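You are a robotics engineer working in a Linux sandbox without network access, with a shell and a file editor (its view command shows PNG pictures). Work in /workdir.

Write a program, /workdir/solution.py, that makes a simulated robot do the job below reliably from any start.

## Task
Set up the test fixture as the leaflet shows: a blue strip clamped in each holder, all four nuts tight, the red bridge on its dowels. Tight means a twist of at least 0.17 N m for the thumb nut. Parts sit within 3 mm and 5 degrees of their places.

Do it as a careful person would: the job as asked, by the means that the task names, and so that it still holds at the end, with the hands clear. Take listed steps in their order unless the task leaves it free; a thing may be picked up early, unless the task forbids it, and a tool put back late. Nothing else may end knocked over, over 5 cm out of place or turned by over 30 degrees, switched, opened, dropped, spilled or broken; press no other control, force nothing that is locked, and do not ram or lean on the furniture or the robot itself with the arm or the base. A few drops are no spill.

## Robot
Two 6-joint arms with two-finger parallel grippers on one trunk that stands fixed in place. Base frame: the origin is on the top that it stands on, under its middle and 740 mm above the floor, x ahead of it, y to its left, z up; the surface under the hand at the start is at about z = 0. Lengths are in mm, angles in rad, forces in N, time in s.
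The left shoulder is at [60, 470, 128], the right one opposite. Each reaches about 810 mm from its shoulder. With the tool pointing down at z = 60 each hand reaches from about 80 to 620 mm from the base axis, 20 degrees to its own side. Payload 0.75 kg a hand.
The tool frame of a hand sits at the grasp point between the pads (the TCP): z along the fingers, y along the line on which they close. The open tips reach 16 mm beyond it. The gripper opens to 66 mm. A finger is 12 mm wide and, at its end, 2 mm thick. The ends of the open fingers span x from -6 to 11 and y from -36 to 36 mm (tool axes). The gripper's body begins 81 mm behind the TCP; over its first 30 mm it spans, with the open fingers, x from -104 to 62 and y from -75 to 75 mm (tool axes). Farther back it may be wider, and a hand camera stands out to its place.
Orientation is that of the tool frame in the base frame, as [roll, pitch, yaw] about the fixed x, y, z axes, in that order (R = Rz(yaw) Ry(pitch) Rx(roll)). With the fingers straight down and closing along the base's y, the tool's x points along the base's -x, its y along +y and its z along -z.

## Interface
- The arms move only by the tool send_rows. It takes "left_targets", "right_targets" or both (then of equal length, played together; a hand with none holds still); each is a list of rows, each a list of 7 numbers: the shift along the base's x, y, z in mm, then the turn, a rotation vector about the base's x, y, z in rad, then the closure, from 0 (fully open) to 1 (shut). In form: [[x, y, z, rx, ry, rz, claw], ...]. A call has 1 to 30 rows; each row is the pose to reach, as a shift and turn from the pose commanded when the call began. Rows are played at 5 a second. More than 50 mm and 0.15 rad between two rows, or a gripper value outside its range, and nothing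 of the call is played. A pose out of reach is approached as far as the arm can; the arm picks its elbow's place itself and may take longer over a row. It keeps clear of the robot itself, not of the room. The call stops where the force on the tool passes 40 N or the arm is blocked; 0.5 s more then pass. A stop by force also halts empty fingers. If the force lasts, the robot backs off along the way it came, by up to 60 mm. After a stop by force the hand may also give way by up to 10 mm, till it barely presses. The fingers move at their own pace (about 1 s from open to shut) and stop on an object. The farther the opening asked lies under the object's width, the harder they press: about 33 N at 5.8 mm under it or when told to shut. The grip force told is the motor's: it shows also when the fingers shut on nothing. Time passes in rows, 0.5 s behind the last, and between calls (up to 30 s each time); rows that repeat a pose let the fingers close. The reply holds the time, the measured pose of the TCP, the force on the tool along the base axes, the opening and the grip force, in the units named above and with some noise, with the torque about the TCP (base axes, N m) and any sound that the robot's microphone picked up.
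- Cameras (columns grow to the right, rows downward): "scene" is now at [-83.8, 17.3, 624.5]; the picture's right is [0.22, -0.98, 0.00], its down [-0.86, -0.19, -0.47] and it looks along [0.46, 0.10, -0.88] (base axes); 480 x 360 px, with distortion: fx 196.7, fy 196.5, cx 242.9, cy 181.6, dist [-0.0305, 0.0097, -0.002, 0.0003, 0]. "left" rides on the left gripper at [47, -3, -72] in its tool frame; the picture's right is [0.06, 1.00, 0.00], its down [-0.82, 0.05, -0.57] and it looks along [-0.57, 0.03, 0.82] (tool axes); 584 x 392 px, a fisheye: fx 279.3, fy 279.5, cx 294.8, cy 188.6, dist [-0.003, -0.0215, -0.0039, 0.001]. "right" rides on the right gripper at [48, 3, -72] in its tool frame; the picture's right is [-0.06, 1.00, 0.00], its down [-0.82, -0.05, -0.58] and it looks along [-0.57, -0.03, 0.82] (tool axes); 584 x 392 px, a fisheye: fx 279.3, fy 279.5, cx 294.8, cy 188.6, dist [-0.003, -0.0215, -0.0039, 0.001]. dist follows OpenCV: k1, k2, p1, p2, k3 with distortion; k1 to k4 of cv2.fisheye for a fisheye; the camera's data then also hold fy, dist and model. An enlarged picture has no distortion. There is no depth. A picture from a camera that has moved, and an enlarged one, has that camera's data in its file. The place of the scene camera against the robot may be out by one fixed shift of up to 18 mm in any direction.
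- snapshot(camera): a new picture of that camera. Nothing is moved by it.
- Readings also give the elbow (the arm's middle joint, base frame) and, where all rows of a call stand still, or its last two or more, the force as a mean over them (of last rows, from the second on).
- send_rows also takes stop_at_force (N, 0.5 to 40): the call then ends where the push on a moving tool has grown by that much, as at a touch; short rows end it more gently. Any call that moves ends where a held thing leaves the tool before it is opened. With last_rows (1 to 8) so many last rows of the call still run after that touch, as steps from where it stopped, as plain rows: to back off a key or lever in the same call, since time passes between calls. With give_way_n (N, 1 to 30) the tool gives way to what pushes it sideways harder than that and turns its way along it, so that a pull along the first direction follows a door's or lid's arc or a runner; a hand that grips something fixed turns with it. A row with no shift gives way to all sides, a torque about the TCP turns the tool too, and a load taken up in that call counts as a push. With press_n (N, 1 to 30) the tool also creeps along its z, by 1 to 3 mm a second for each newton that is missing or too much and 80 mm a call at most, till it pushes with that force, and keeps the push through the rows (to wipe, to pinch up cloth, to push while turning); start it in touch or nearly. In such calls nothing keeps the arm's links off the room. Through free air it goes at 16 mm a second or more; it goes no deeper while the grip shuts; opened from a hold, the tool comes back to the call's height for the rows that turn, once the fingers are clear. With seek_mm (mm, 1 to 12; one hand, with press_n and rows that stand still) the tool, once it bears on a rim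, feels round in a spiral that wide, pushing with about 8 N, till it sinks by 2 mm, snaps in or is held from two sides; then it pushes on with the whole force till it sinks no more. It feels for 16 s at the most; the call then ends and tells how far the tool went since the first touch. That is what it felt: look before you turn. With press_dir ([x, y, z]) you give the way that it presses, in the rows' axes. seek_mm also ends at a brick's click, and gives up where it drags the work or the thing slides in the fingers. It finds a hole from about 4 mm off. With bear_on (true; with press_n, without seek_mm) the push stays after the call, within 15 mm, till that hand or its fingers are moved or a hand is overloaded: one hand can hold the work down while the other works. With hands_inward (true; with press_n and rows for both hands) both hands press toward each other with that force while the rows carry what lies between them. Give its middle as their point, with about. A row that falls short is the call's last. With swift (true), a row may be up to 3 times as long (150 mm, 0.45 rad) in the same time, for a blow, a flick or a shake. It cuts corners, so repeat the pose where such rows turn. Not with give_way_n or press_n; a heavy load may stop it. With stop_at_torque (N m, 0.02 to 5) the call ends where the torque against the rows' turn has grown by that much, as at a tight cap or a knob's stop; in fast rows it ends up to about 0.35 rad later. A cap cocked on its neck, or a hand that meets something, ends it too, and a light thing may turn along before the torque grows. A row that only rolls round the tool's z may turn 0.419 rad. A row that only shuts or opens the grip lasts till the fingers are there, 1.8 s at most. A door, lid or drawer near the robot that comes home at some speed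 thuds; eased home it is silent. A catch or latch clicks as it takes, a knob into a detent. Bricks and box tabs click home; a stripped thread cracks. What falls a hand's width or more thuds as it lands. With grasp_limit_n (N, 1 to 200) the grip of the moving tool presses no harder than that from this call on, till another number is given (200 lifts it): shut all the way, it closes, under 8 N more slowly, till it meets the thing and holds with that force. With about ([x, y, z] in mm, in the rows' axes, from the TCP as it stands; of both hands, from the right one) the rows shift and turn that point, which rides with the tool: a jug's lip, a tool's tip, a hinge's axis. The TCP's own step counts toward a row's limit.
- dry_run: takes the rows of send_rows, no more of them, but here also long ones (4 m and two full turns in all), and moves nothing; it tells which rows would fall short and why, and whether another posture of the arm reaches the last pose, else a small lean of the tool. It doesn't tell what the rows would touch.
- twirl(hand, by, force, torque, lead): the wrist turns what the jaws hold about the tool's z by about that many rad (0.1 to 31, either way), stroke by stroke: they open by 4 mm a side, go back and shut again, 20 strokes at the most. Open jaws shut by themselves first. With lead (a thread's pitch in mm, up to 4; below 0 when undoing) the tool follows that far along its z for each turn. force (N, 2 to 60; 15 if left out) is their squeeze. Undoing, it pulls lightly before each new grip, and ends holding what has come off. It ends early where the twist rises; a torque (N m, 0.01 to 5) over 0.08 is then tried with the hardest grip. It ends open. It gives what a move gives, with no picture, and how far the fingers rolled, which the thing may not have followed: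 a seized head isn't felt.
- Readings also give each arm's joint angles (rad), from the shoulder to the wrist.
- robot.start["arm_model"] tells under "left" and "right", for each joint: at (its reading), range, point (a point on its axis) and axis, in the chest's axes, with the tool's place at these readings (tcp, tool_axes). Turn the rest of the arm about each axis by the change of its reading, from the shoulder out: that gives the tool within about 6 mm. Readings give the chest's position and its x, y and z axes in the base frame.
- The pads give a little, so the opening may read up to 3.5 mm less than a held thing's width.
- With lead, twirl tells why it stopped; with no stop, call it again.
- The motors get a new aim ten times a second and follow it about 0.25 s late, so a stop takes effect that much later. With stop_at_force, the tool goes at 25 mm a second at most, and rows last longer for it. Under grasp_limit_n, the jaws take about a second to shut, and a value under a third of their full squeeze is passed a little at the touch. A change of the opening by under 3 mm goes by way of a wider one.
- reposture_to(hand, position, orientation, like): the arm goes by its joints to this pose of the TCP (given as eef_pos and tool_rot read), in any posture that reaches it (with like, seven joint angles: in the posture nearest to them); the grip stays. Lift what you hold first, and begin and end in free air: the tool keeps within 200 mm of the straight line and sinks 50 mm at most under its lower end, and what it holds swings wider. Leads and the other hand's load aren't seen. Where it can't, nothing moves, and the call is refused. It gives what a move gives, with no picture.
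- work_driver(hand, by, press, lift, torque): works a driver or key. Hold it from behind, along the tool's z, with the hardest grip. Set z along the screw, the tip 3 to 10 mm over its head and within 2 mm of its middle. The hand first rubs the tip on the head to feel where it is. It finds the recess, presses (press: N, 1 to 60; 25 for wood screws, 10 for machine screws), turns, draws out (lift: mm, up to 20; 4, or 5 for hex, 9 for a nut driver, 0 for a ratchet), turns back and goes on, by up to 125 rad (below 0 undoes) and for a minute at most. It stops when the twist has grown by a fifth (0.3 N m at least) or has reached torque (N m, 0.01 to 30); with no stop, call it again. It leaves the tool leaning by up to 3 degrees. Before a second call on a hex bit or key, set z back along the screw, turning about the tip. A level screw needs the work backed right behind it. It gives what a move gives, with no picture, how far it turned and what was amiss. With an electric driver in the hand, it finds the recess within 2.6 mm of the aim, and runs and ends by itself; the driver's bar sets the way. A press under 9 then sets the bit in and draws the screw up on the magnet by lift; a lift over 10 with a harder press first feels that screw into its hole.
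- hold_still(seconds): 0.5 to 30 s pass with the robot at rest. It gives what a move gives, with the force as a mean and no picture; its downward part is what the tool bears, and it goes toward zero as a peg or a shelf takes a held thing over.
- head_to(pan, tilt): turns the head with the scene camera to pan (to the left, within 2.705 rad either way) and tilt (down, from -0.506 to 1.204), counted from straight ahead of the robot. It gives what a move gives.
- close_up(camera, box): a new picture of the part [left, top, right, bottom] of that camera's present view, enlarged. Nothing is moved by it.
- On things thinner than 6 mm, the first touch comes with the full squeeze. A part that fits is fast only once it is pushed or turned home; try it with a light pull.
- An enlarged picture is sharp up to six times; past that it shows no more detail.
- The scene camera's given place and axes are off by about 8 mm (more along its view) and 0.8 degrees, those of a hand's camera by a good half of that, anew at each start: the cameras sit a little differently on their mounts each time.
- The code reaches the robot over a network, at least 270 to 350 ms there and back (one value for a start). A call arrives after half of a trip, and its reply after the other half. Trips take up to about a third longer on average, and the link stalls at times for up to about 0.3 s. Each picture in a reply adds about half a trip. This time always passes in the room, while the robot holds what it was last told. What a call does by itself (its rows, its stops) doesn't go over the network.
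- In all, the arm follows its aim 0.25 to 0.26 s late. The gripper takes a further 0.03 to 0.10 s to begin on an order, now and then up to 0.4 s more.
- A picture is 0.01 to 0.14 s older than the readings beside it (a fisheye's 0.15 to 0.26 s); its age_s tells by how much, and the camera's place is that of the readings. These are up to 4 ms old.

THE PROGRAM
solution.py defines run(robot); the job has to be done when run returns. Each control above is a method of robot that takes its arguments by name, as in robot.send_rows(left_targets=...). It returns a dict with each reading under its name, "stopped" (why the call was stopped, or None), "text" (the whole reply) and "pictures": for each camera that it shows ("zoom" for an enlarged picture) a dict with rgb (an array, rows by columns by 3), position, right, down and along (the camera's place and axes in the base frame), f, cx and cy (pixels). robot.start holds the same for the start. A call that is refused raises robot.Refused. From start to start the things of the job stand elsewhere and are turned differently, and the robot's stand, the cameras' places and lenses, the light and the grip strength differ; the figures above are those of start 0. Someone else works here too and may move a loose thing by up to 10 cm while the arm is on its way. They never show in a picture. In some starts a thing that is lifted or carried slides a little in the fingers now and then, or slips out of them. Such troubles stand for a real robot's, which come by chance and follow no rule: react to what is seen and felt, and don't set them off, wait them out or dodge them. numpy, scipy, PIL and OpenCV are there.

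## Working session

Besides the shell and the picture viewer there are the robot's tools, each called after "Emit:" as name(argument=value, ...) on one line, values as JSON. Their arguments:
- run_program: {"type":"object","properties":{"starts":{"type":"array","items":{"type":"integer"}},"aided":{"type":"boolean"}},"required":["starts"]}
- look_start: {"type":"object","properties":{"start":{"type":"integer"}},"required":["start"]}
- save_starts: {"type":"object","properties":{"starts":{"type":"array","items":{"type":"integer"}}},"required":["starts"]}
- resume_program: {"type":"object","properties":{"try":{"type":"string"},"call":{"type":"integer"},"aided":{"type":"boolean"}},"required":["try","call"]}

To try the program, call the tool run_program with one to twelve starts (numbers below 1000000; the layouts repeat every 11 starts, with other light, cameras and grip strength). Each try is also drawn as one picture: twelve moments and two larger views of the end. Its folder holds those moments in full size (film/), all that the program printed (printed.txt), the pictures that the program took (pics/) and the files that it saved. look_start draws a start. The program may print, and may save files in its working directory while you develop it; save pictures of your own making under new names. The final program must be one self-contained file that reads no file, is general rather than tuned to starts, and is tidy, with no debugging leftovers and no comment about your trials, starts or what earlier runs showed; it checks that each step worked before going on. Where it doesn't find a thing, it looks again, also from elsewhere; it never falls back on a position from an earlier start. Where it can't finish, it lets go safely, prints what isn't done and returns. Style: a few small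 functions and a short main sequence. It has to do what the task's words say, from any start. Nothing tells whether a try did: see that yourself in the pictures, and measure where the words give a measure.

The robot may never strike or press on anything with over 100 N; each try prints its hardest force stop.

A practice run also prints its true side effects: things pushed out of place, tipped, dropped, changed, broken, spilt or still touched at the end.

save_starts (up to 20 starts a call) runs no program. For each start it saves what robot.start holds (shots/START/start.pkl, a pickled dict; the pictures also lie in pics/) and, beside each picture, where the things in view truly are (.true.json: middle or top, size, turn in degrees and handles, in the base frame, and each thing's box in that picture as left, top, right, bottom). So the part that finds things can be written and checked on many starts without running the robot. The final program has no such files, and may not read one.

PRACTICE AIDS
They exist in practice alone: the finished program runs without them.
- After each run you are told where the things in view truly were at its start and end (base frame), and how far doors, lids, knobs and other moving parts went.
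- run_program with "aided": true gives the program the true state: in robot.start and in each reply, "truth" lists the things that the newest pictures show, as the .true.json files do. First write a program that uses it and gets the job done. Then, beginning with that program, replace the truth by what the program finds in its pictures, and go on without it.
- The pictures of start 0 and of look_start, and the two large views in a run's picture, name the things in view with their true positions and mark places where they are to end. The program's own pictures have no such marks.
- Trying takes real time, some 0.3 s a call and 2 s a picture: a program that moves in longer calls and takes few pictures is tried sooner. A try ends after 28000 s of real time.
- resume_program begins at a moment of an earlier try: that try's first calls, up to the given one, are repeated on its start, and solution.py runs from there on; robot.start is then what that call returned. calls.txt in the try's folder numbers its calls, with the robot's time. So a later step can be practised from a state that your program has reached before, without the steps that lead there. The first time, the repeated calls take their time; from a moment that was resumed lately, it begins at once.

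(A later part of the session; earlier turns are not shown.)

View /workdir/tmp/m.png

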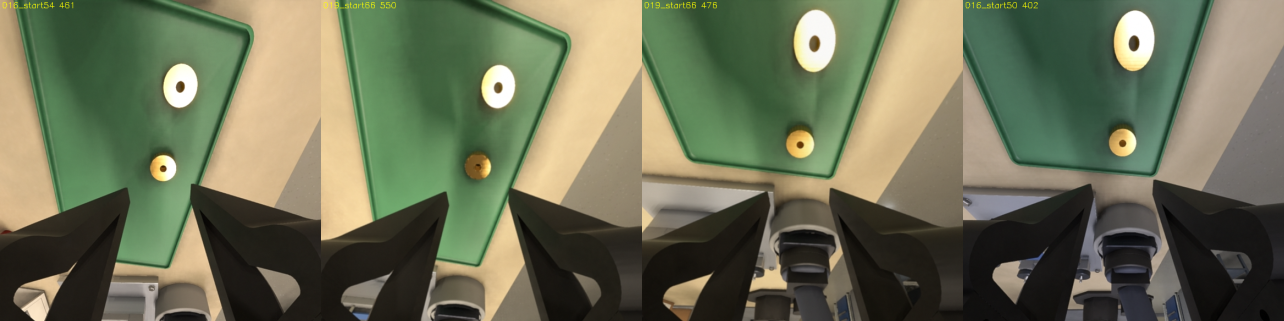

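```bash
cd /workdir && ls && wc -l src/*.py && cat build.sh && cat src/a_vision.py
```

```text
build.sh
exp
pics
runs
shots
solution.py
src
src_v1
src_v2
src_v3
src_v4
src_v5
src_v6
start0
tmp
tools
  350 src/a_vision.py
  217 src/b_arm.py
  536 src/c_job.py
   82 src/z_dev.py
 1185 total
#!/bin/bash
cd /workdir
if [ "$1" = final ]; then cat src/a_vision.py src/b_arm.py src/c_job.py > solution.py; else cat src/a_vision.py src/b_arm.py src/c_job.py src/z_dev.py $1 > solution.py; fi
cat src/a_vision.py src/b_arm.py src/c_job.py > tools/sol.py
python3 -c "import solution"
"""Sets up the test fixture: holders, strips, clamp discs, thumb nuts and bridge.

Every thing has a wire model that is fitted to the edges in a picture. The bolted-down
base plate serves as the reference by which the cameras and the arms are calibrated.
Poses are 4 x 4 matrices, in mm. A part's origin is under its middle, x along its length.
"""
from contextlib import contextmanager, suppress
from dataclasses import dataclass
from itertools import product

import cv2
import numpy as np
from numpy.linalg import inv, norm, solve
from scipy.spatial.transform import Rotation

# ---------------------------------------------------------------- poses

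SIGNS = (1, -1)
DOWN = np.diag([-1.0, 1, -1, 1])


def pose(shift=(0, 0, 0), turn=(0, 0, 0)):
    T = np.eye(4)
    T[:3, :3], T[:3, 3] = Rotation.from_rotvec(turn).as_matrix(), shift
    return T


def pose6(x):
    return pose(x[:3], x[3:])


def vector6(T):
    return np.r_[T[:3, 3], Rotation.from_matrix(T[:3, :3]).as_rotvec()]


def offset(A, B):
    """Shift and turn, in base axes, that take pose B to pose A."""
    return np.r_[A[:3, 3] - B[:3, 3], vector6(A @ inv(B))[3:]]


def upright(place, yaw=0.0):
    return pose(place, (0, 0, yaw))


def raised(T, by):
    return pose((0, 0, by)) @ T


def withdrawn(tool, by):
    return tool @ pose((0, 0, -by))


def yaw_of(T):
    return np.arctan2(T[1, 0], T[0, 0])


def level(T):
    return upright(T[:3, 3], yaw_of(T))


def apart(A, B):
    return norm(A[:2, 3] - B[:2, 3])


def apply(T, points):
    return np.asarray(points) @ T[:3, :3].T + T[:3, 3]


def unit(v):
    return v / (norm(v, axis=-1, keepdims=True) + 1e-12)


def doubt(mm, rad):
    """Covariance of a pose."""
    return np.diag(np.r_[np.ones(3) * mm, np.ones(3) * rad] ** 2)


# ---------------------------------------------------------------- models

class Solid:
    """A convex body between two polygons, with points sampled along its edges."""

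    def __init__(self, low, high, hole=False):
        n = len(low)
        after = np.roll(np.arange(n), -1)
        anchors = np.vstack([low, low[0], high[0]])
        normals = unit(np.vstack([np.cross(high[after] - low, high - low[after]), [[0, 0, 1]] * 2]))
        normals *= np.sign(((anchors - (low + high).mean(0) / 2) * normals).sum(1))[:, None]
        self.hole, self.normals, self.levels = hole, normals, (normals * anchors).sum(1)
        edges = [(high[i], high[after[i]], i, n + 1, False) for i in range(n)]
        if not hole:
            edges += [(low[i], low[after[i]], i, n, False) for i in range(n)]
            edges += [(low[i], high[i], i, (i - 1) % n, n > 4) for i in range(n)]
        rows = []
        for a, b, *faces in edges:
            count = max(1, int(norm(b - a) / 1.5))
            rows += [[*(a + (b - a) * (k + .5) / count), *(b - a) / count, *faces] for k in range(count)]
        rows = np.array(rows)
        self.samples, self.faces, self.round = rows[:, :6], rows[:, 6:8].astype(int), rows[:, 8] > 0

    def facing(self, eye):
        """The samples (point, step along the edge) that are turned to the eye."""
        front = (self.normals @ eye > self.levels)[self.faces]
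        outer = np.where(self.round, front[:, 0] != front[:, 1], front.any(1))
        return self.samples[front[:, 1] if self.hole else outer]

    def hides(self, eye, points, margin):
        slope = (points - eye) @ self.normals.T + 1e-9
        t = (self.levels + margin - self.normals @ eye) / slope
        return np.where(slope < 0, t, 0).max(1) < np.where(slope > 0, t, 1).min(1).clip(max=1)


def prism(outline, z0, z1, hole=False):
    return Solid(*(np.c_[outline, np.full(len(outline), z)] for z in (z0, z1)), hole)


def rectangle(x0, x1, y0, y1):
    return np.array([[x0, y0], [x1, y0], [x1, y1], [x0, y1]], float)


def block(x, y, z0, z1, length, width):
    return prism(rectangle(x - length / 2, x + length / 2, y - width / 2, y + width / 2), z0, z1)


def rod(x, y, z0, z1, diameter, hole=False):
    n = 20 if diameter < 14 else 60
    angles = np.arange(n) * 2 * np.pi / n
    radius = diameter / 2 / np.cos(np.pi / n)
    return prism(np.c_[x + radius * np.cos(angles), y + radius * np.sin(angles)], z0, z1, hole)


def finger_tips(gap, back=30):
    """The last `back` mm of both fingers, in the tool frame."""
    def section(s, h):
        inner, outer = gap / 2 + .1 + .099 * h, gap / 2 + 1.96 + .447 * h
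        return np.c_[rectangle(-1.4 - .361 * h, 8.4 + .197 * h, s * inner, s * outer), np.full(4, 16 - h)]
    return [Solid(section(s, back), section(s, 0)) for s in SIGNS]


def whole_fingers(gap):
    return finger_tips(gap, 60) + [block(0, s * (gap / 2 + 21), -55, -38, 54, 32) for s in SIGNS]


PLATE_TOP = 14
RIB_TOP = 17.2  # of a holder, where the strip lies
PADS = ((52, 22), (-58, 44))  # y and top of the low and of the high pad
STUDS = [(50 * s, y, z) for y, z in PADS for s in SIGNS]


@dataclass
class Hold:
    """A way to pinch a part: its width there, the place of the fingertips and the hand's yaw."""
    width: float
    place: tuple
    yaw: float = 0
    firm: bool = True  # else it only serves to drag the part into the open


@dataclass(eq=False)
class Kind:
    name: str
    solids: list
    top: float           # height of the face by which it is recognised
    holds: tuple = ()
    round: bool = False
    entry: float = 0     # height over its seat at which it meets its studs, pins or dowels
    rests_at: float = 0  # usual height of what it is laid out on
    span: float = 0      # from its middle to the farthest hole or end that has to fit
    tint: tuple = None   # weights of red, green and blue that make it stand out
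    least: float = .5    # score from which a fit is believed
    lie: tuple = (0,) * 6  # shift and turn of the solids


PLATE = Kind("base plate", top=PLATE_TOP, solids=(
    [block(0, 0, 0, PLATE_TOP, 169.4, 235.3)]
    + [block(0, y, PLATE_TOP, z - .2, 123.1, 33.1) for y, z in PADS]
    + [rod(x, y, z, z + 32.8, 5.7) for x, y, z in STUDS]
    + [rod(x, y, z + 32.8, z + 38.7, 4.8) for x, y, z in STUDS]
    + [rod(0, PADS[0][0] + 31 * s, PLATE_TOP, 28.6, 5.6) for s in SIGNS]))
HOLDER = Kind("strip holder", top=19.8, entry=39.5, span=50, least=.47, solids=(
    [block(50.3 * s, 0, 0, 19.8, 23.1, 35.8) for s in SIGNS]
    + [block(0, 0, 0, 10, 77.4, 35.8), block(0, 0, 10, 17.1, 77.4, 14)]
    + [rod(50 * s, 0, 0, 19.8, 7.4, hole=True) for s in SIGNS]
    + [rod(24 * s, 12.05 * t, 10, 21.1, 4) for s in SIGNS for t in SIGNS]),
    holds=(Hold(36, (0, 0, 3.5)), Hold(52, (0, 15, 13), np.pi / 2, firm=False)))
STRIP = Kind("strip", top=2.3, entry=5, rests_at=20, span=33, tint=(-1, 0, 1), least=.78,
             solids=[block(0, 0, 0, 2.3, 75.9, 18.9)], holds=(Hold(19, (0, 0, -2.5)),))
DISC = Kind("clamp disc", top=9, round=True, entry=19.5, rests_at=4, holds=(Hold(34, (0, 0, 3)),),
            solids=[rod(0, 0, .3, 9, 33.6), rod(0, 0, 0, 9, 8.85, hole=True)])
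NUT = Kind("thumb nut", top=15, round=True, entry=6, rests_at=4, holds=(Hold(24, (0, 0, 3.5)),),
           solids=[rod(0, 0, 2.8, 15, 24.2), rod(0, 0, 0, 15, 6.25, hole=True)])
BOSS = [rod(0, 0, 11, 15, 13.9), rod(0, 0, 0, 15, 7.8, hole=True)]
UPTURNED = Kind("upturned nut", top=15, round=True, holds=(Hold(24, (0, 0, 2.5)),),
                solids=[rod(0, 0, .5, 11, 24.2), *BOSS])
LYING = Kind("lying nut", top=24, least=.45, holds=(Hold(24, (0, 0, 4)),),
             solids=[rod(0, 0, 0, 11, 24.8), *BOSS], lie=(5.5, 0, 12, 0, -np.pi / 2, 0))
BRIDGE = Kind("bridge", top=45, entry=15, span=31, tint=(1, -1, 0), least=.6, solids=(
    [block(0, 0, 36.4, 45, 77.8, 25.9), rod(0, 0, 0, 45, 10, hole=True)]
    + [rod(31 * s, 0, .2, 36.4, 15.7) for s in SIGNS]), holds=(Hold(26, (0, 0, 35)),))


# ---------------------------------------------------------------- seeing

def edge_map(rgb, tint=None):
    """Edge strength (0 to 1) times cosine and sine of twice the angle of the edge's normal."""
    image = cv2.GaussianBlur(rgb.astype(np.float32), (0, 0), .8) + 40
    if tint:
        image = np.dstack([.5 * (image @ tint) / cv2.GaussianBlur(image.mean(2), (0, 0), 8)] * 3)
    else:
        image = np.log(image)
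    z = ((cv2.Scharr(image, -1, 1, 0) + 1j * cv2.Scharr(image, -1, 0, 1)) ** 2).mean(2) / 32 ** 2
    z *= cv2.dilate(image.mean(2), np.ones((9, 9))) > .02
    z /= cv2.dilate(abs(z), np.ones((5, 5))) + .015 ** 2
    return np.dstack([z.real, z.imag]).astype(np.float32)


def doubled(normals):
    return np.c_[normals[:, 0] ** 2 - normals[:, 1] ** 2, 2 * normals[:, 0] * normals[:, 1]]


def correlate(image, template):
    return cv2.filter2D(image.astype(np.float32), -1, template, borderType=cv2.BORDER_CONSTANT)


@dataclass
class Fit:
    pose: np.ndarray
    cov: np.ndarray
    score: float  # share of the visible outline that lies on edges
    size: float   # pixels of visible outline


class View:
    """An enlarged picture and its camera's pose. A body is a pair (solids, pose)."""

    def __init__(self, picture):
        self.rgb, self.f, self.centre = picture["rgb"], picture["f"], (picture["cx"], picture["cy"])
        axes = Rotation.from_matrix(np.c_[picture["right"], picture["down"], picture["along"]])
        self.camera = pose(picture["position"], axes.as_rotvec())
        self.edges, self.fingers = None, []

    def pixels(self, T, points):
        p = apply(inv(self.camera) @ T, points)
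        return self.f * p[..., :2] / np.maximum(p[..., 2:], 1) + self.centre

    def inside(self, uv):
        return ((uv > 3) & (uv < np.array(self.rgb.shape[1::-1]) - 4)).all(-1)

    def across(self, A, B):
        """How far B is from the line of sight through A."""
        eye = self.camera[:3, 3]
        return norm(np.cross(unit(A[:3, 3] - eye), B[:3, 3] - eye))

    def brassy(self, T):
        uv = self.pixels(T, [[(x, y, 12) for x in range(-6, 7) for y in range(-6, 7)]])
        r, g, b = cv2.remap(self.rgb, uv.astype(np.float32), None, cv2.INTER_LINEAR).mean((0, 1))
        return min(r, g) - b > .11 * (r + g + b)

    def response(self, uv, normals, blur=0):
        edges = cv2.GaussianBlur(self.edges, (0, 0), blur) if blur else self.edges
        return (cv2.remap(edges, uv.astype(np.float32), None, cv2.INTER_LINEAR) * doubled(normals)).sum(-1)

    def outline(self, bodies, T, cover):
        """Visible edge samples of bodies that are given in the frame T; cover may hide them."""
        eye, seen = self.camera[:3, 3], []
        for solids, B in bodies:
            samples = np.vstack([solid.facing(apply(inv(T @ B), eye)) for solid in solids])
            seen.append(np.c_[apply(B, samples[:, :3]), samples[:, 3:] @ B[:3, :3].T])
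        seen = np.vstack(seen)
        seen = seen[self.inside(self.pixels(T, seen[:, :3]))]
        for solids, B, margin in [(s, T @ B, -.15) for s, B in bodies] + [(s, B, .4) for s, B in cover]:
            local = apply(inv(B), eye), apply(inv(B) @ T, seen[:, :3])
            seen = seen[~np.any([solid.hides(*local, margin) for solid in solids if not solid.hole], 0)]
        return seen

    def project(self, T, samples):
        """Pixels, normals and weights of samples, and how they move along the normals with T."""
        points = samples[:, :3]
        uv = self.pixels(T, points)
        along = self.pixels(T, points + samples[:, 3:]) - uv
        normals = unit(along[:, ::-1] * [1, -1])
        slopes = [((self.pixels(T @ pose6(d), points) - uv) * normals).sum(1) / 1e-4 for d in np.eye(6) * 1e-4]
        return uv, normals, np.minimum(norm(along, axis=1) / 3, 1), np.stack(slopes, 1)

    def search(self, samples, T, cov):
        """A rough correction of T: random trials that narrow in on ever sharper edge maps."""
        rng, samples = np.random.default_rng(0), samples[::max(1, len(samples) // 300)]
        _, normals, weights, _ = self.project(T, samples)
        trials = rng.multivariate_normal(np.zeros(6), cov, 1500)
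        for blur in (6, 5, 4, 3, 3, 2, 2, 1.5):
            turned = samples[:, :3] @ Rotation.from_rotvec(-trials[:, 3:]).as_matrix()
            uv = self.pixels(T, turned + trials[:, None, :3])
            best = trials[np.argsort(-self.response(uv, normals, blur).clip(0, .8 / blur) @ weights)[:50]]
            noise = rng.multivariate_normal(np.zeros(6), .3 * np.cov(best.T) + 1e-4 * blur * cov, 1500)
            trials = np.vstack([best, np.repeat(best, 30, 0) + noise * rng.uniform(0, 1.3, (1500, 1))])
        return best[0]

    def refine(self, bodies, guess, cov, cover, x):
        """Pulls the outline onto the nearest edges, beginning with the correction x of the guess."""
        for reach in (3, 2, 1.4, 1, 1):
            T = guess @ pose6(x)
            samples = self.outline(bodies, T, cover)
            if len(samples) < 20:
                return Fit(guess, cov, 0, 0)
            uv, normals, weights, J = self.project(T, samples)
            steps = np.arange(-4 * reach, 4 * reach + .1, .5)[:, None]
            strength, dx = self.response(uv + steps[..., None] * normals, normals).clip(0) ** 2, np.zeros(6)
            for _ in range(15):
                pull = strength * np.exp(-.5 * ((steps - J @ dx) / reach) ** 2) + 1e-12
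                trust = weights * pull.sum(0) / (pull.sum(0) + 1) / reach ** 2
                info = J.T @ (J * trust[:, None]) + inv(cov)
                dx = solve(info, J.T @ (trust * (pull * steps).sum(0) / pull.sum(0)) - solve(cov, x))
            x = vector6(pose6(x) @ pose6(dx))
        return Fit(guess @ pose6(x), inv(info), trust.sum() / weights.sum() / .68, 3 * weights.sum())

    def fit(self, bodies, guess, cov, cover=(), tint=None):
        """The pose near the guess at which the bodies' outline best matches the picture."""
        self.edges, cover = edge_map(self.rgb, tint), [*cover, *self.fingers]
        samples = self.outline(bodies, guess, cover)
        starts = [np.zeros(6)] + ([self.search(samples, guess, cov)] if len(samples) >= 20 else [])
        return max((self.refine(bodies, guess, cov, cover, x) for x in starts), key=lambda fit: fit.score)

    def fit_part(self, kind, guess, cov, cover=()):
        return self.fit([(kind.solids, pose6(kind.lie))], guess, cov, cover, kind.tint)

    def fit_either_way(self, kind, guess, cov):
        fits = (self.fit_part(kind, guess @ upright((0, 0, 0), yaw), cov) for yaw in (0, np.pi))
        return max(fits, key=lambda fit: fit.score)

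    def candidates(self, kind, middle, half, count=6):
        """Upright poses at which the picture, seen as from above, is most like the part's top."""
        x, y = np.meshgrid(*(np.arange(-half, half + 1) + m for m in middle[:2]))
        uv = self.pixels(np.eye(4), np.dstack([x, y, np.full(x.shape, middle[2] + kind.top)]))
        plan = cv2.remap(self.rgb, uv.astype(np.float32), None, cv2.INTER_LINEAR, borderMode=cv2.BORDER_REPLICATE)
        edges = cv2.GaussianBlur(edge_map(plan, kind.tint) * self.inside(uv)[..., None], (0, 0), 1)
        rim = np.vstack([solid.samples for solid in kind.solids])
        rim = rim[(abs(rim[:, 2] - kind.top) < .1) & (rim[:, 5] == 0)]
        size = int(norm(rim[:, :2], axis=1).max()) + 2
        yaws, matches = [0] if kind.round else np.arange(-np.pi / 2, np.pi / 2, 3 / size), []
        for yaw in yaws:
            turn, template = upright((0, 0, 0), yaw), np.zeros((2 * size + 1, 2 * size + 1, 2), np.float32)
            u, v, _ = np.round(apply(turn, rim[:, :3]) + size).astype(int).T
            np.add.at(template, (v, u), -doubled(unit(apply(turn, rim[:, 3:]))) / len(rim))
            matches.append(correlate(edges[..., 0], template[..., 0]) + correlate(edges[..., 1], template[..., 1]))
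        best, found = np.max(matches, 0), []
        while len(found) < count and best.max() > .2:
            v, u = np.unravel_index(best.argmax(), best.shape)
            found.append(upright((x[v, u], y[v, u], middle[2]), yaws[np.argmax([m[v, u] for m in matches])]))
            cv2.circle(best, (int(u), int(v)), 12, 0, -1)
        return found
```

```bash
cd /workdir && cat src/b_arm.py
```

```text
# ---------------------------------------------------------------- the arms

JOINTS = [0, 1, 3, 4, 5, 6]
OPENING = 66
FINGERTIP = 16  # beyond the tool's origin
WRIST = (0, 0, -200)
HAND_BOX = [110, 0, 480, 260]


class Trouble(Exception):
    """A step did not work."""


class Arm:
    """One arm, moved in true poses: it learns by how much its readings and its camera's mount are off."""

    def __init__(self, robot, side):
        self.robot, self.side, self.sign = robot, side, 1 if side == "left" else -1
        self.reply, self.opening = robot.start, OPENING
        model, chest = robot.start["arm_model"][side], robot.start["chest position"]
        self.zero, self.axes = np.array(model["at"])[JOINTS], unit(np.array(model["axis"])[JOINTS])
        self.points = np.array(model["point"])[JOINTS] + chest
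        self.tool = pose(np.add(model["tcp"], chest), Rotation.from_matrix(model["tool_axes"]).inv().as_rotvec())
        self.roll_axis = self.reading()[:3, 2]  # as commanded, that is without the sag
        self.given_mount, self.calibrated = None, False
        self.errors = np.zeros(15)  # of the six joints, the camera's mount and the place of the base
        self.cov = np.diag(np.repeat([.007, .04, 4, .008, 16, 1], [3, 3, 3, 3, 2, 1]) ** 2)

    def read(self, name):
        return np.array(self.reply[f"{self.side}_{name}"])

    def reading(self):
        return pose(self.read("eef_pos"), Rotation.from_euler("xyz", self.read("tool_rot")).as_rotvec())

    def chain(self, angles):
        """The tool's pose and its Jacobian."""
        T, axes, points = np.eye(4), [], []
        for axis, point, turn in zip(self.axes, self.points, angles - self.zero):
            axes.append(T[:3, :3] @ axis)
            points.append(apply(T, point))
            T = T @ pose(point, axis * turn) @ pose(-point)
        T = T @ self.tool
        return T, np.c_[np.cross(axes, T[:3, 3] - points), axes].T

    def correction(self, angles, errors):
        """What takes a pose as read to the true one."""
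        return pose(errors[12:]) @ self.chain(angles + errors[:6])[0] @ inv(self.chain(angles)[0])

    def true_pose(self, errors=None):
        errors = self.errors if errors is None else errors
        return self.correction(self.read("joint angles")[JOINTS], errors) @ self.reading()

    def reading_for(self, goal):
        angles = self.read("joint angles")[JOINTS]
        for _ in range(25):
            now, J = self.chain(angles + self.errors[:6])
            step = solve(J, offset(goal, pose(self.errors[12:]) @ now))
            angles = angles + step * .3 / max(.3, abs(step).max())
        return inv(self.correction(angles, self.errors)) @ goal

    def outward(self, T):
        """The level direction away from the shoulder."""
        return unit((T[:3, 3] - self.points[1]) * (1, 1, 0))

    def heading(self, T):
        return np.arctan2(*self.outward(T)[1::-1])

    def stretch(self, T):
        return norm(apply(T, WRIST) - self.points[1])

    # Seeing

    def mount(self, errors):
        return self.given_mount @ pose6(errors[6:12])

    def locate(self, view):
        view.camera = self.true_pose() @ self.mount(self.errors)
        view.fingers = [(whole_fingers(self.read("finger_gap")), self.true_pose())]

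    def look(self):
        view = View(self.robot.close_up(camera=self.side, box=HAND_BOX)["pictures"]["zoom"])
        self.given_mount = inv(self.reading()) @ view.camera
        self.locate(view)
        return view

    def learn(self, view, bodies, predict, cover):
        """A Kalman step from bodies whose pose before the camera should be predict(errors)."""
        self.cov[:6, :6] += np.diag(np.repeat([.0007, .0015], 3) ** 2)
        expected = predict(self.errors)
        H = np.stack([vector6(inv(expected) @ predict(self.errors + d)) / 1e-5 for d in np.eye(15) * 1e-5], 1)
        spread = H @ self.cov @ H.T
        fit = view.fit(bodies, view.camera @ expected, 1.5 * spread + doubt(.7, .003), cover)
        if fit.score < .33:
            return False
        gain = self.cov @ H.T @ inv(spread + 4 * fit.cov)
        self.errors = self.errors + gain @ vector6(inv(view.camera @ expected) @ fit.pose)
        self.cov = self.cov - gain @ (spread + 4 * fit.cov) @ gain.T
        return True

    def learn_mount(self, view):
        view.fingers = []
        self.learn(view, [(finger_tips(OPENING), np.eye(4))], lambda errors: inv(self.mount(errors)), ())
        self.locate(view)

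    def learn_place(self, view, bench, cover=()):
        def plate(errors):
            return inv(self.true_pose(errors) @ self.mount(errors)) @ bench.plate
        seen = self.learn(view, [(solids, inv(bench.plate) @ T) for solids, T in bench.fixture()], plate, cover)
        self.locate(view)
        return seen

    # Moving

    def rows_to(self, goal, step):
        """Rows along a straight line; the yaw never passes through facing away from the bench's middle."""
        inward = upright((0, 0, 0), -self.sign * np.pi / 2)
        start, end = self.reading(), self.reading_for(goal)
        a, b = (Rotation.from_matrix((inward.T @ T @ DOWN)[:3, :3]).as_euler("xyz") for T in (start, end))
        shift = end[:3, 3] - start[:3, 3]
        count = int(min(28, max(norm(shift) / step, norm(b - a) / .13))) + 1
        rows = []
        for share in np.arange(1, count + 1) / count:
            turned = inward @ pose(turn=Rotation.from_euler("xyz", a + share * (b - a)).as_rotvec()) @ DOWN
            rows.append([*(share * shift), *offset(turned, start)[3:]])
        return rows

    def targets(self, rows):
        claw = 1 - self.opening / OPENING
        return {f"{self.side}_targets": [[float(v) for v in (*row, claw)] for row in rows]}

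    def command(self, control, **arguments):
        try:
            self.reply = control(**arguments)
        except self.robot.Refused as refusal:
            raise Trouble(refusal) from None

    def send(self, rows, **options):
        """Plays rows and tells whether a twist stopped them. Any other stop is trouble."""
        self.command(self.robot.send_rows, **self.targets([*rows, rows[-1]]), **options)
        stop = self.reply["stopped"]
        self.roll_axis = self.reading()[:3, 2] if stop else apply(pose(turn=rows[-1][3:]), self.roll_axis)
        if stop and "torque" not in stop:
            raise Trouble(stop)
        return bool(stop)

    def move(self, goal, step=25):
        self.send(self.rows_to(goal, step))
        if "out of reach" in self.reply["text"] and norm(offset(goal, self.true_pose())[:3]) > 20:
            raise Trouble("the hand does not get there")

    def reposture(self, goal):
        """Commands a pose outright, so that the roll axis is known exactly."""
        aim = self.reading_for(goal)
        self.command(self.robot.reposture_to, hand=self.side, like=self.read("joint angles").tolist(),
                     position=aim[:3, 3].tolist(),
                     orientation=Rotation.from_matrix(aim[:3, :3]).as_euler("xyz").tolist())
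        self.roll_axis = aim[:3, 2]

    def sway(self, dx, dy, down=0, yaw=0):
        """A row that takes the fingertips sideways by the wrist alone, as it sticks less than the elbow."""
        lever = -self.reading()[:3, :3] @ WRIST
        tilt = np.array([dy, -dx, 0]) / (FINGERTIP - lever[2])
        return np.r_[np.cross(tilt, lever) - (0, 0, down), tilt + (0, 0, yaw)]

    def grip(self, opening):
        self.opening = opening
        self.send([np.zeros(6)])

    def open_for(self, width):
        self.grip(min(width + 14, 60))

    def rolled(self):
        """The last joint's angle, counted about the tool's z."""
        return self.read("joint angles")[-1] * (self.axes[-1] @ self.tool[:3, 2])

    def roll(self, opening, angle, **options):
        """Sets the jaws, then turns the last joint alone to that angle."""
        self.opening, by = opening, angle - self.rolled()
        turns = np.linspace(0, by, int(abs(by) / .39) + 2)
        return self.send([(0, 0, 0, *(self.roll_axis * turn)) for turn in turns], **options)

    def reaches(self, goal, margin):
        """Whether the hand can go down to the goal, with that margin towards the shoulder."""
        if self.stretch(goal) > 565:
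            return False
        nearer = pose(-margin * self.outward(goal)) @ goal
        way_in, way_out = ([withdrawn(T, 70), T, raised(T, -15)] for T in (goal, nearer))
        rows = [self.rows_to(T, 50)[-1] for T in self.route(goal, 130) + way_in + way_out[::-1]]
        return "short" not in self.robot.dry_run(**self.targets(rows))["text"]

    def rise(self, height):
        """Goes straight up, or if that fails, aslant towards the middle of the arm's reach."""
        for aside in (0, 0, 20, 0, 20, 0, 0):
            now = self.true_pose()
            if now[2, 3] > height - 8:
                return
            slant = aside * np.sign(400 - self.stretch(now)) * self.outward(now)
            self.send(self.rows_to(raised(pose(slant) @ now, aside or height - now[2, 3] + 8), step=15))
        raise Trouble("the hand does not get up")

    def route(self, goal, height):
        """Waypoints over the fixture and round the camera's mast."""
        a, b = (raised(T, max(0, height - T[2, 3])) for T in (self.true_pose(), goal))
        ahead = [pose((140 - T[0, 3], 0, 0)) @ T for T in (a, b) if T[0, 3] < 50 and abs(T[1, 3]) < 220]
        return [*ahead, b] if norm(a[:2, 3] - b[:2, 3]) > 40 else [b]

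    def travel(self, goal, height=130):
        self.rise(height)
        for waypoint in self.route(goal, height):
            self.move(waypoint)
        if goal[2, 3] < height:
            self.move(goal, step=12)

    def park(self):
        self.travel(upright((260, 400 * self.sign, 220), -.4 * self.sign) @ DOWN)
```

```bash
cd /workdir && sed -n 1,290p src/c_job.py
```

```text
# ---------------------------------------------------------------- the bench

FRONT, BACK = -300, 215  # from the plate's middle; what seems to lie farther back is printed on the leaflet
NUT_RUN = 6  # from the start of the thread down to the disc
SEATS = {HOLDER: [pose((0, y, z)) for y, z in PADS],
         STRIP: [pose((0, y, z + RIB_TOP)) for y, z in PADS],
         DISC: [pose((x, y, z + 19.8)) for x, y, z in STUDS],
         NUT: [pose((x, y, z + 28.8 + NUT_RUN)) for x, y, z in STUDS],
         BRIDGE: [upright((0, PADS[0][0], PLATE_TOP), np.pi / 2)]}


class Bench:
    """Where the base plate is, what is built on it so far, and where loose parts were last seen."""

    def __init__(self, robot):
        self.robot, self.camera, self.plate = robot, None, None
        self.arms, self.at_work = [Arm(robot, side) for side in ("right", "left")], None
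        self.built, self.loose = {kind: [] for kind in SEATS}, {kind: [] for kind in SEATS}
        self.missed, self.vacated = [], []  # places at which no part could be picked up, and those left free

    def fixture(self):
        return [(PLATE.solids, self.plate)] + [(kind.solids, T) for kind in SEATS for T in self.built[kind]]

    def look(self, middle, half):
        scene = View(self.robot.start["pictures"]["scene"])
        corners = scene.pixels(np.eye(4), np.c_[rectangle(-half, half, -half, half) + middle[:2], np.zeros(4)])
        corners = corners.clip(0, np.array(scene.rgb.shape[1::-1]) - 1)
        box = np.r_[corners.min(0), corners.max(0)].tolist()
        view = View(self.robot.close_up(camera="scene", box=box)["pictures"]["zoom"])
        if self.camera is not None:
            view.camera = self.camera
        return view

    def find_plate(self):
        for middle in ((150, 0), (200, 220), (200, -220)):
            for guess in self.look(middle, 200).candidates(PLATE, (*middle, 0), 200, count=2):
                view = self.look(guess[:2, 3], 130)
                fit = view.fit_either_way(PLATE, guess, doubt((5, 5, 12), .015))
                if fit.score > .55:
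                    self.plate = upright((*fit.pose[:2, 3], 0), yaw_of(fit.pose))
                    self.camera = self.plate @ inv(fit.pose) @ view.camera
                    return
        raise Trouble("the base plate is not to be seen")

    def possible(self, T):
        """Whether a part can lie there: near enough, and sunk neither in the bench nor in the plate."""
        x, y, z = apply(inv(self.plate), T[:3, 3])
        on_plate = abs(x) < 80 and abs(y) < 112
        return FRONT < x < BACK and z > (PLATE_TOP - 7 if on_plate else -11)

    def identify(self, view, kind, guess, tilt):
        """The fit near a guess and how the part lies, since a nut may have toppled."""
        def trial(lie, turn, yaw=0):
            T = guess @ upright((0, 0, 0), yaw)
            depth = np.r_[6 * unit(apply(inv(T), view.camera[:3, 3])), 0, 0, 0]
            return view.fit_part(lie, T, doubt(2, turn) + np.outer(depth, depth), self.fixture()), lie

        def best(*trials):
            return max(trials, key=lambda pair: (pair[0].score - .45) * pair[0].size)

        usual = trial(kind, (tilt, tilt, .04))
        if kind is not NUT or not view.brassy(guess):
            return usual
        fit, lie = best(usual, trial(NUT, .1), trial(UPTURNED, .1))
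        if fit.score < .69:  # it shows no clean circle
            fit, lie = best(*(trial(LYING, (.01, .01, .15), yaw) for yaw in np.arange(12) * np.pi / 6))
        return usual if lie is NUT or fit.score < lie.least else (fit, lie)

    def find(self, view, kind, middle, half, tilt, known=()):
        """Fits and lies of further loose parts of this kind that a view shows at about the height of the middle."""
        def new(T):
            return all(apart(T, other) > 18 and view.across(T, other) > 12 for other in known)

        known = [*known, *self.built[kind]]
        for guess in filter(new, view.candidates(kind, middle, half)):
            fit, lie = self.identify(view, kind, guess, tilt)
            if new(fit.pose) and fit.score > lie.least and self.possible(fit.pose):
                known.append(fit.pose)
                yield fit, lie

    def lookouts(self, kind):
        """Views, each with a place and a tilt to search: the usual ones first, then those of the hand cameras."""
        self.clear()
        for s in SIGNS:
            yield self.look((120, 250 * s), 210), (120, 250 * s, kind.rests_at), .01
        view = self.look(self.plate[:2, 3], 160)
        for height in (12, 40, 65):
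            yield view, (*self.plate[:2, 3], height), .1
        for s in SIGNS:
            for x, y, yaw in ((130, 210, 1.5), (30, 130, 1.5), (60, 200, .3), (200, 250, 0)):
                place = upright((x, y * s, 190), -yaw * s)
                arm = self.arm_for(place)
                with suppress(Trouble):
                    arm.travel(place @ DOWN)
                view = arm.look()
                for height in (2, 18, 42, 64):
                    yield view, (x, y * s, height), .1

    def survey(self, kind, needed):
        """Looks on both sides and further as needed, and keeps the most convincing finds."""
        fits = []
        for looked, (view, middle, tilt) in enumerate(self.lookouts(kind), 1):
            fits += [fit for fit, _ in self.find(view, kind, middle, 250, tilt, [fit.pose for fit in fits])]
            if looked >= 2 and sum(self.misses(fit.pose) < 2 for fit in fits) >= needed:
                break
        fits.sort(key=lambda fit: self.misses(fit.pose) // 2 - fit.score)
        self.loose[kind] = [fit.pose for fit in fits[:needed]]
        if not fits:
            raise Trouble(f"no {kind.name} is to be seen")

    def next_pair(self, kind):
        """The farthest free seat and the nearest part, which leaves the near seats for the awkward parts."""
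        seats = [self.plate @ seat for seat in SEATS[kind]]
        free = [seat for seat in seats if all(apart(seat, T) > 1 for T in self.built[kind])]
        if len(self.loose[kind]) < len(free):
            self.survey(kind, len(free))
        seat = max(free, key=lambda seat: max(apart(seat, T) for T in self.loose[kind]))
        self.loose[kind].sort(key=lambda T: (self.misses(T), apart(T, seat)))
        return self.loose[kind].pop(0), seat

    def misses(self, T):
        return sum(apart(T, missed) < 15 for missed in self.missed)

    def clear(self):
        if self.at_work:
            self.at_work.park()
        self.at_work = None

    def arm_for(self, T, other=False):
        """The arm on that side of the plate, or the other one."""
        return self.employ(self.arms[int(T[1, 3] > self.plate[1, 3]) ^ other])

    def employ(self, arm):
        """That arm, calibrated and with the bench to itself."""
        if arm is not self.at_work:
            self.clear()
        self.at_work = arm
        if not arm.calibrated:
            self.calibrate(arm)
        return arm

    def calibrate(self, arm):
        seen = 0
        arm.grip(OPENING)
        for shift, yaw in (((45, 50, 175), .7), ((60, 40, 160), 2.2), ((25, 30, 150), 0)):
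            arm.travel(upright(self.plate[:3, 3] + np.multiply(shift, (1, arm.sign, 1)), -yaw * arm.sign) @ DOWN)
            view = arm.look()
            arm.learn_mount(view)
            seen += arm.learn_place(view, self)
        arm.calibrated = seen >= 2
        if not arm.calibrated:
            raise Trouble(f"the {arm.side} camera does not make out the fixture")


# ---------------------------------------------------------------- the steps

def misfit(kind, T, goal):
    """How far the part's holes or ends are from those of the goal at the most: sideways, and in height."""
    ends = [(kind.span * s, 0, 0) for s in SIGNS]
    errors = apply(T, ends) - apply(goal, ends)
    return norm(errors[:, :2], axis=1).max(), abs(errors[:, 2]).max()


def facing(kind, T, yaw):
    """The same part's pose, counted with the yaw nearest to the given one."""
    turn = yaw - yaw_of(T)
    return T @ upright((0, 0, 0), turn if kind.round else np.pi * round(turn / np.pi))


@dataclass
class Grasp:
    arm: Arm
    kind: Kind
    width: float
    held: np.ndarray    # the part's pose in the tool frame
    source: np.ndarray
    seat: np.ndarray

    def part(self):
        return self.arm.true_pose() @ self.held

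    def hand(self, T, over=0):
        """The pose of the tool that holds the part so high over T."""
        return raised(T @ inv(self.held), over)

    def holds(self):
        return self.arm.opening == 0 and abs(self.arm.read("finger_gap") - self.width) < 4.5


def leaning(hold, lean):
    """The tool's pose in the frame of the part."""
    tips = raised(upright(hold.place, hold.yaw), 4 * abs(lean))
    return tips @ pose(turn=(0, lean, 0)) @ DOWN @ pose((-3, 0, -FINGERTIP))


def choose_grasp(arm, kind, part, seat, variant=0):
    """The least leaning grasp that the arm can take both where the part lies and where it is to go, if any."""
    def reachable(T):
        heading = arm.heading(T)
        yaws = heading + arm.sign * np.roll([0, .6, 1.2, -.6, .3], -variant) if kind.round else [heading / 2]
        turned = (facing(kind, T, yaw - hold.yaw) for yaw in yaws)
        return next((P for P in turned if arm.reaches(P @ hand, margin)), None)

    for margin, hold in product((12, 8, 4, 0), kind.holds):
        arm.open_for(hold.width)
        goal = seat if hold.firm else pose(60 * arm.outward(part)) @ level(part)
        for lean in (0, -.25, .2, -.4, .35, .5):
            hand = leaning(hold, lean)
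            if (end := reachable(goal)) is not None and (start := reachable(level(part))) is not None:
                return Grasp(arm, kind, hold.width, inv(hand), start, end)
    return None


def step_down(grasp, goal, down, gain):
    """Goes down by so much and steers towards the goal. Returns the height over it."""
    dx, dy, _, _, _, yaw = gain * offset(goal, grasp.part())
    row = grasp.arm.sway(*np.clip((dx, dy), -3, 3), down, np.clip(yaw, -.1, .1))
    grasp.arm.send([row / 2, row])
    if grasp.arm.opening == 0 and not grasp.holds():
        raise Trouble(f"the {grasp.kind.name} has slipped")
    return offset(grasp.part(), goal)[2]


def bears(arm, heights):
    """Whether the hand, which has come down by way of these heights, now bears on something."""
    push = arm.read("contact_force")[2]
    return push > 18 or (push > 8 and (heights[-1] < 5.5 or heights[-3] - heights[-1] < 1))


def come_down(grasp, goal, within):
    """Comes onto the goal from above only, so that the big joints never have to turn back."""
    heights = [np.inf, np.inf, offset(grasp.part(), goal)[2]]
    while len(heights) < 17 and not bears(grasp.arm, heights):
        if heights[-1] < within + .4 and misfit(grasp.kind, grasp.part(), goal)[0] < within:
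            break
        heights.append(step_down(grasp, goal, np.clip(.8 * heights[-1], 0, 6), gain=.8))
    return heights[-1]


def lower(grasp, goal, steer_above):
    """Lowers the part until it bears on something, then eases off. Returns its height over the goal."""
    heights = [np.inf] * 7
    while len(heights) < 37:
        heights.append(step_down(grasp, goal, 3, gain=.6 * (heights[-1] > steer_above)))
        if bears(grasp.arm, heights) or heights[-7] - heights[-1] < 1.5 or heights[-1] < -2.5:
            break
    grasp.arm.send([grasp.arm.sway(0, 0, -6)])
    return heights[-1]


def take(grasp, part):
    if come_down(grasp, part, .8) > 5:
        raise Trouble(f"the fingers do not get round the {grasp.kind.name}")
    grasp.arm.grip(0)
    if not grasp.holds():
        raise Trouble(f"the fingers missed the {grasp.kind.name}")


class Toppled(Trouble):
    """A part does not lie in the way for which the grasp was chosen."""


def sight(bench, arm, kind, near):
    """The pose and the lie of the part under the hand."""
    view = arm.look()
    if kind in (UPTURNED, LYING):
        return view.fit_either_way(kind, near, doubt(2.5, (.01, .01, .1))).pose, kind
    for up, tilt in ((0, .01), (-6, .1), (12, .1), (-18, .1)):
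        for fit, lie in bench.find(view, kind, raised(near, up)[:3, 3], 50 + kind.span, tilt):
            if apart(fit.pose, near) < 25:
                return fit.pose, lie
    raise Trouble(f"the {kind.name} is not where it was")


def pick(bench, grasp):
    arm, kind = grasp.arm, grasp.kind
    arm.travel(withdrawn(grasp.hand(grasp.source), 70))
    for distance in (30, 12):
        part, lie = sight(bench, arm, kind, grasp.source)
        if lie is not kind:
            raise Toppled("a thumb nut has toppled")
        grasp.source = level(facing(kind, part, yaw_of(grasp.source)))
        arm.move(withdrawn(grasp.hand(grasp.source), distance), step=10)
    take(grasp, grasp.source)
    arm.send([arm.sway(*8 * arm.outward(part)[:2], down=-8)])  # a rising arm drifts towards its shoulder


def see_held(bench, grasp):
```

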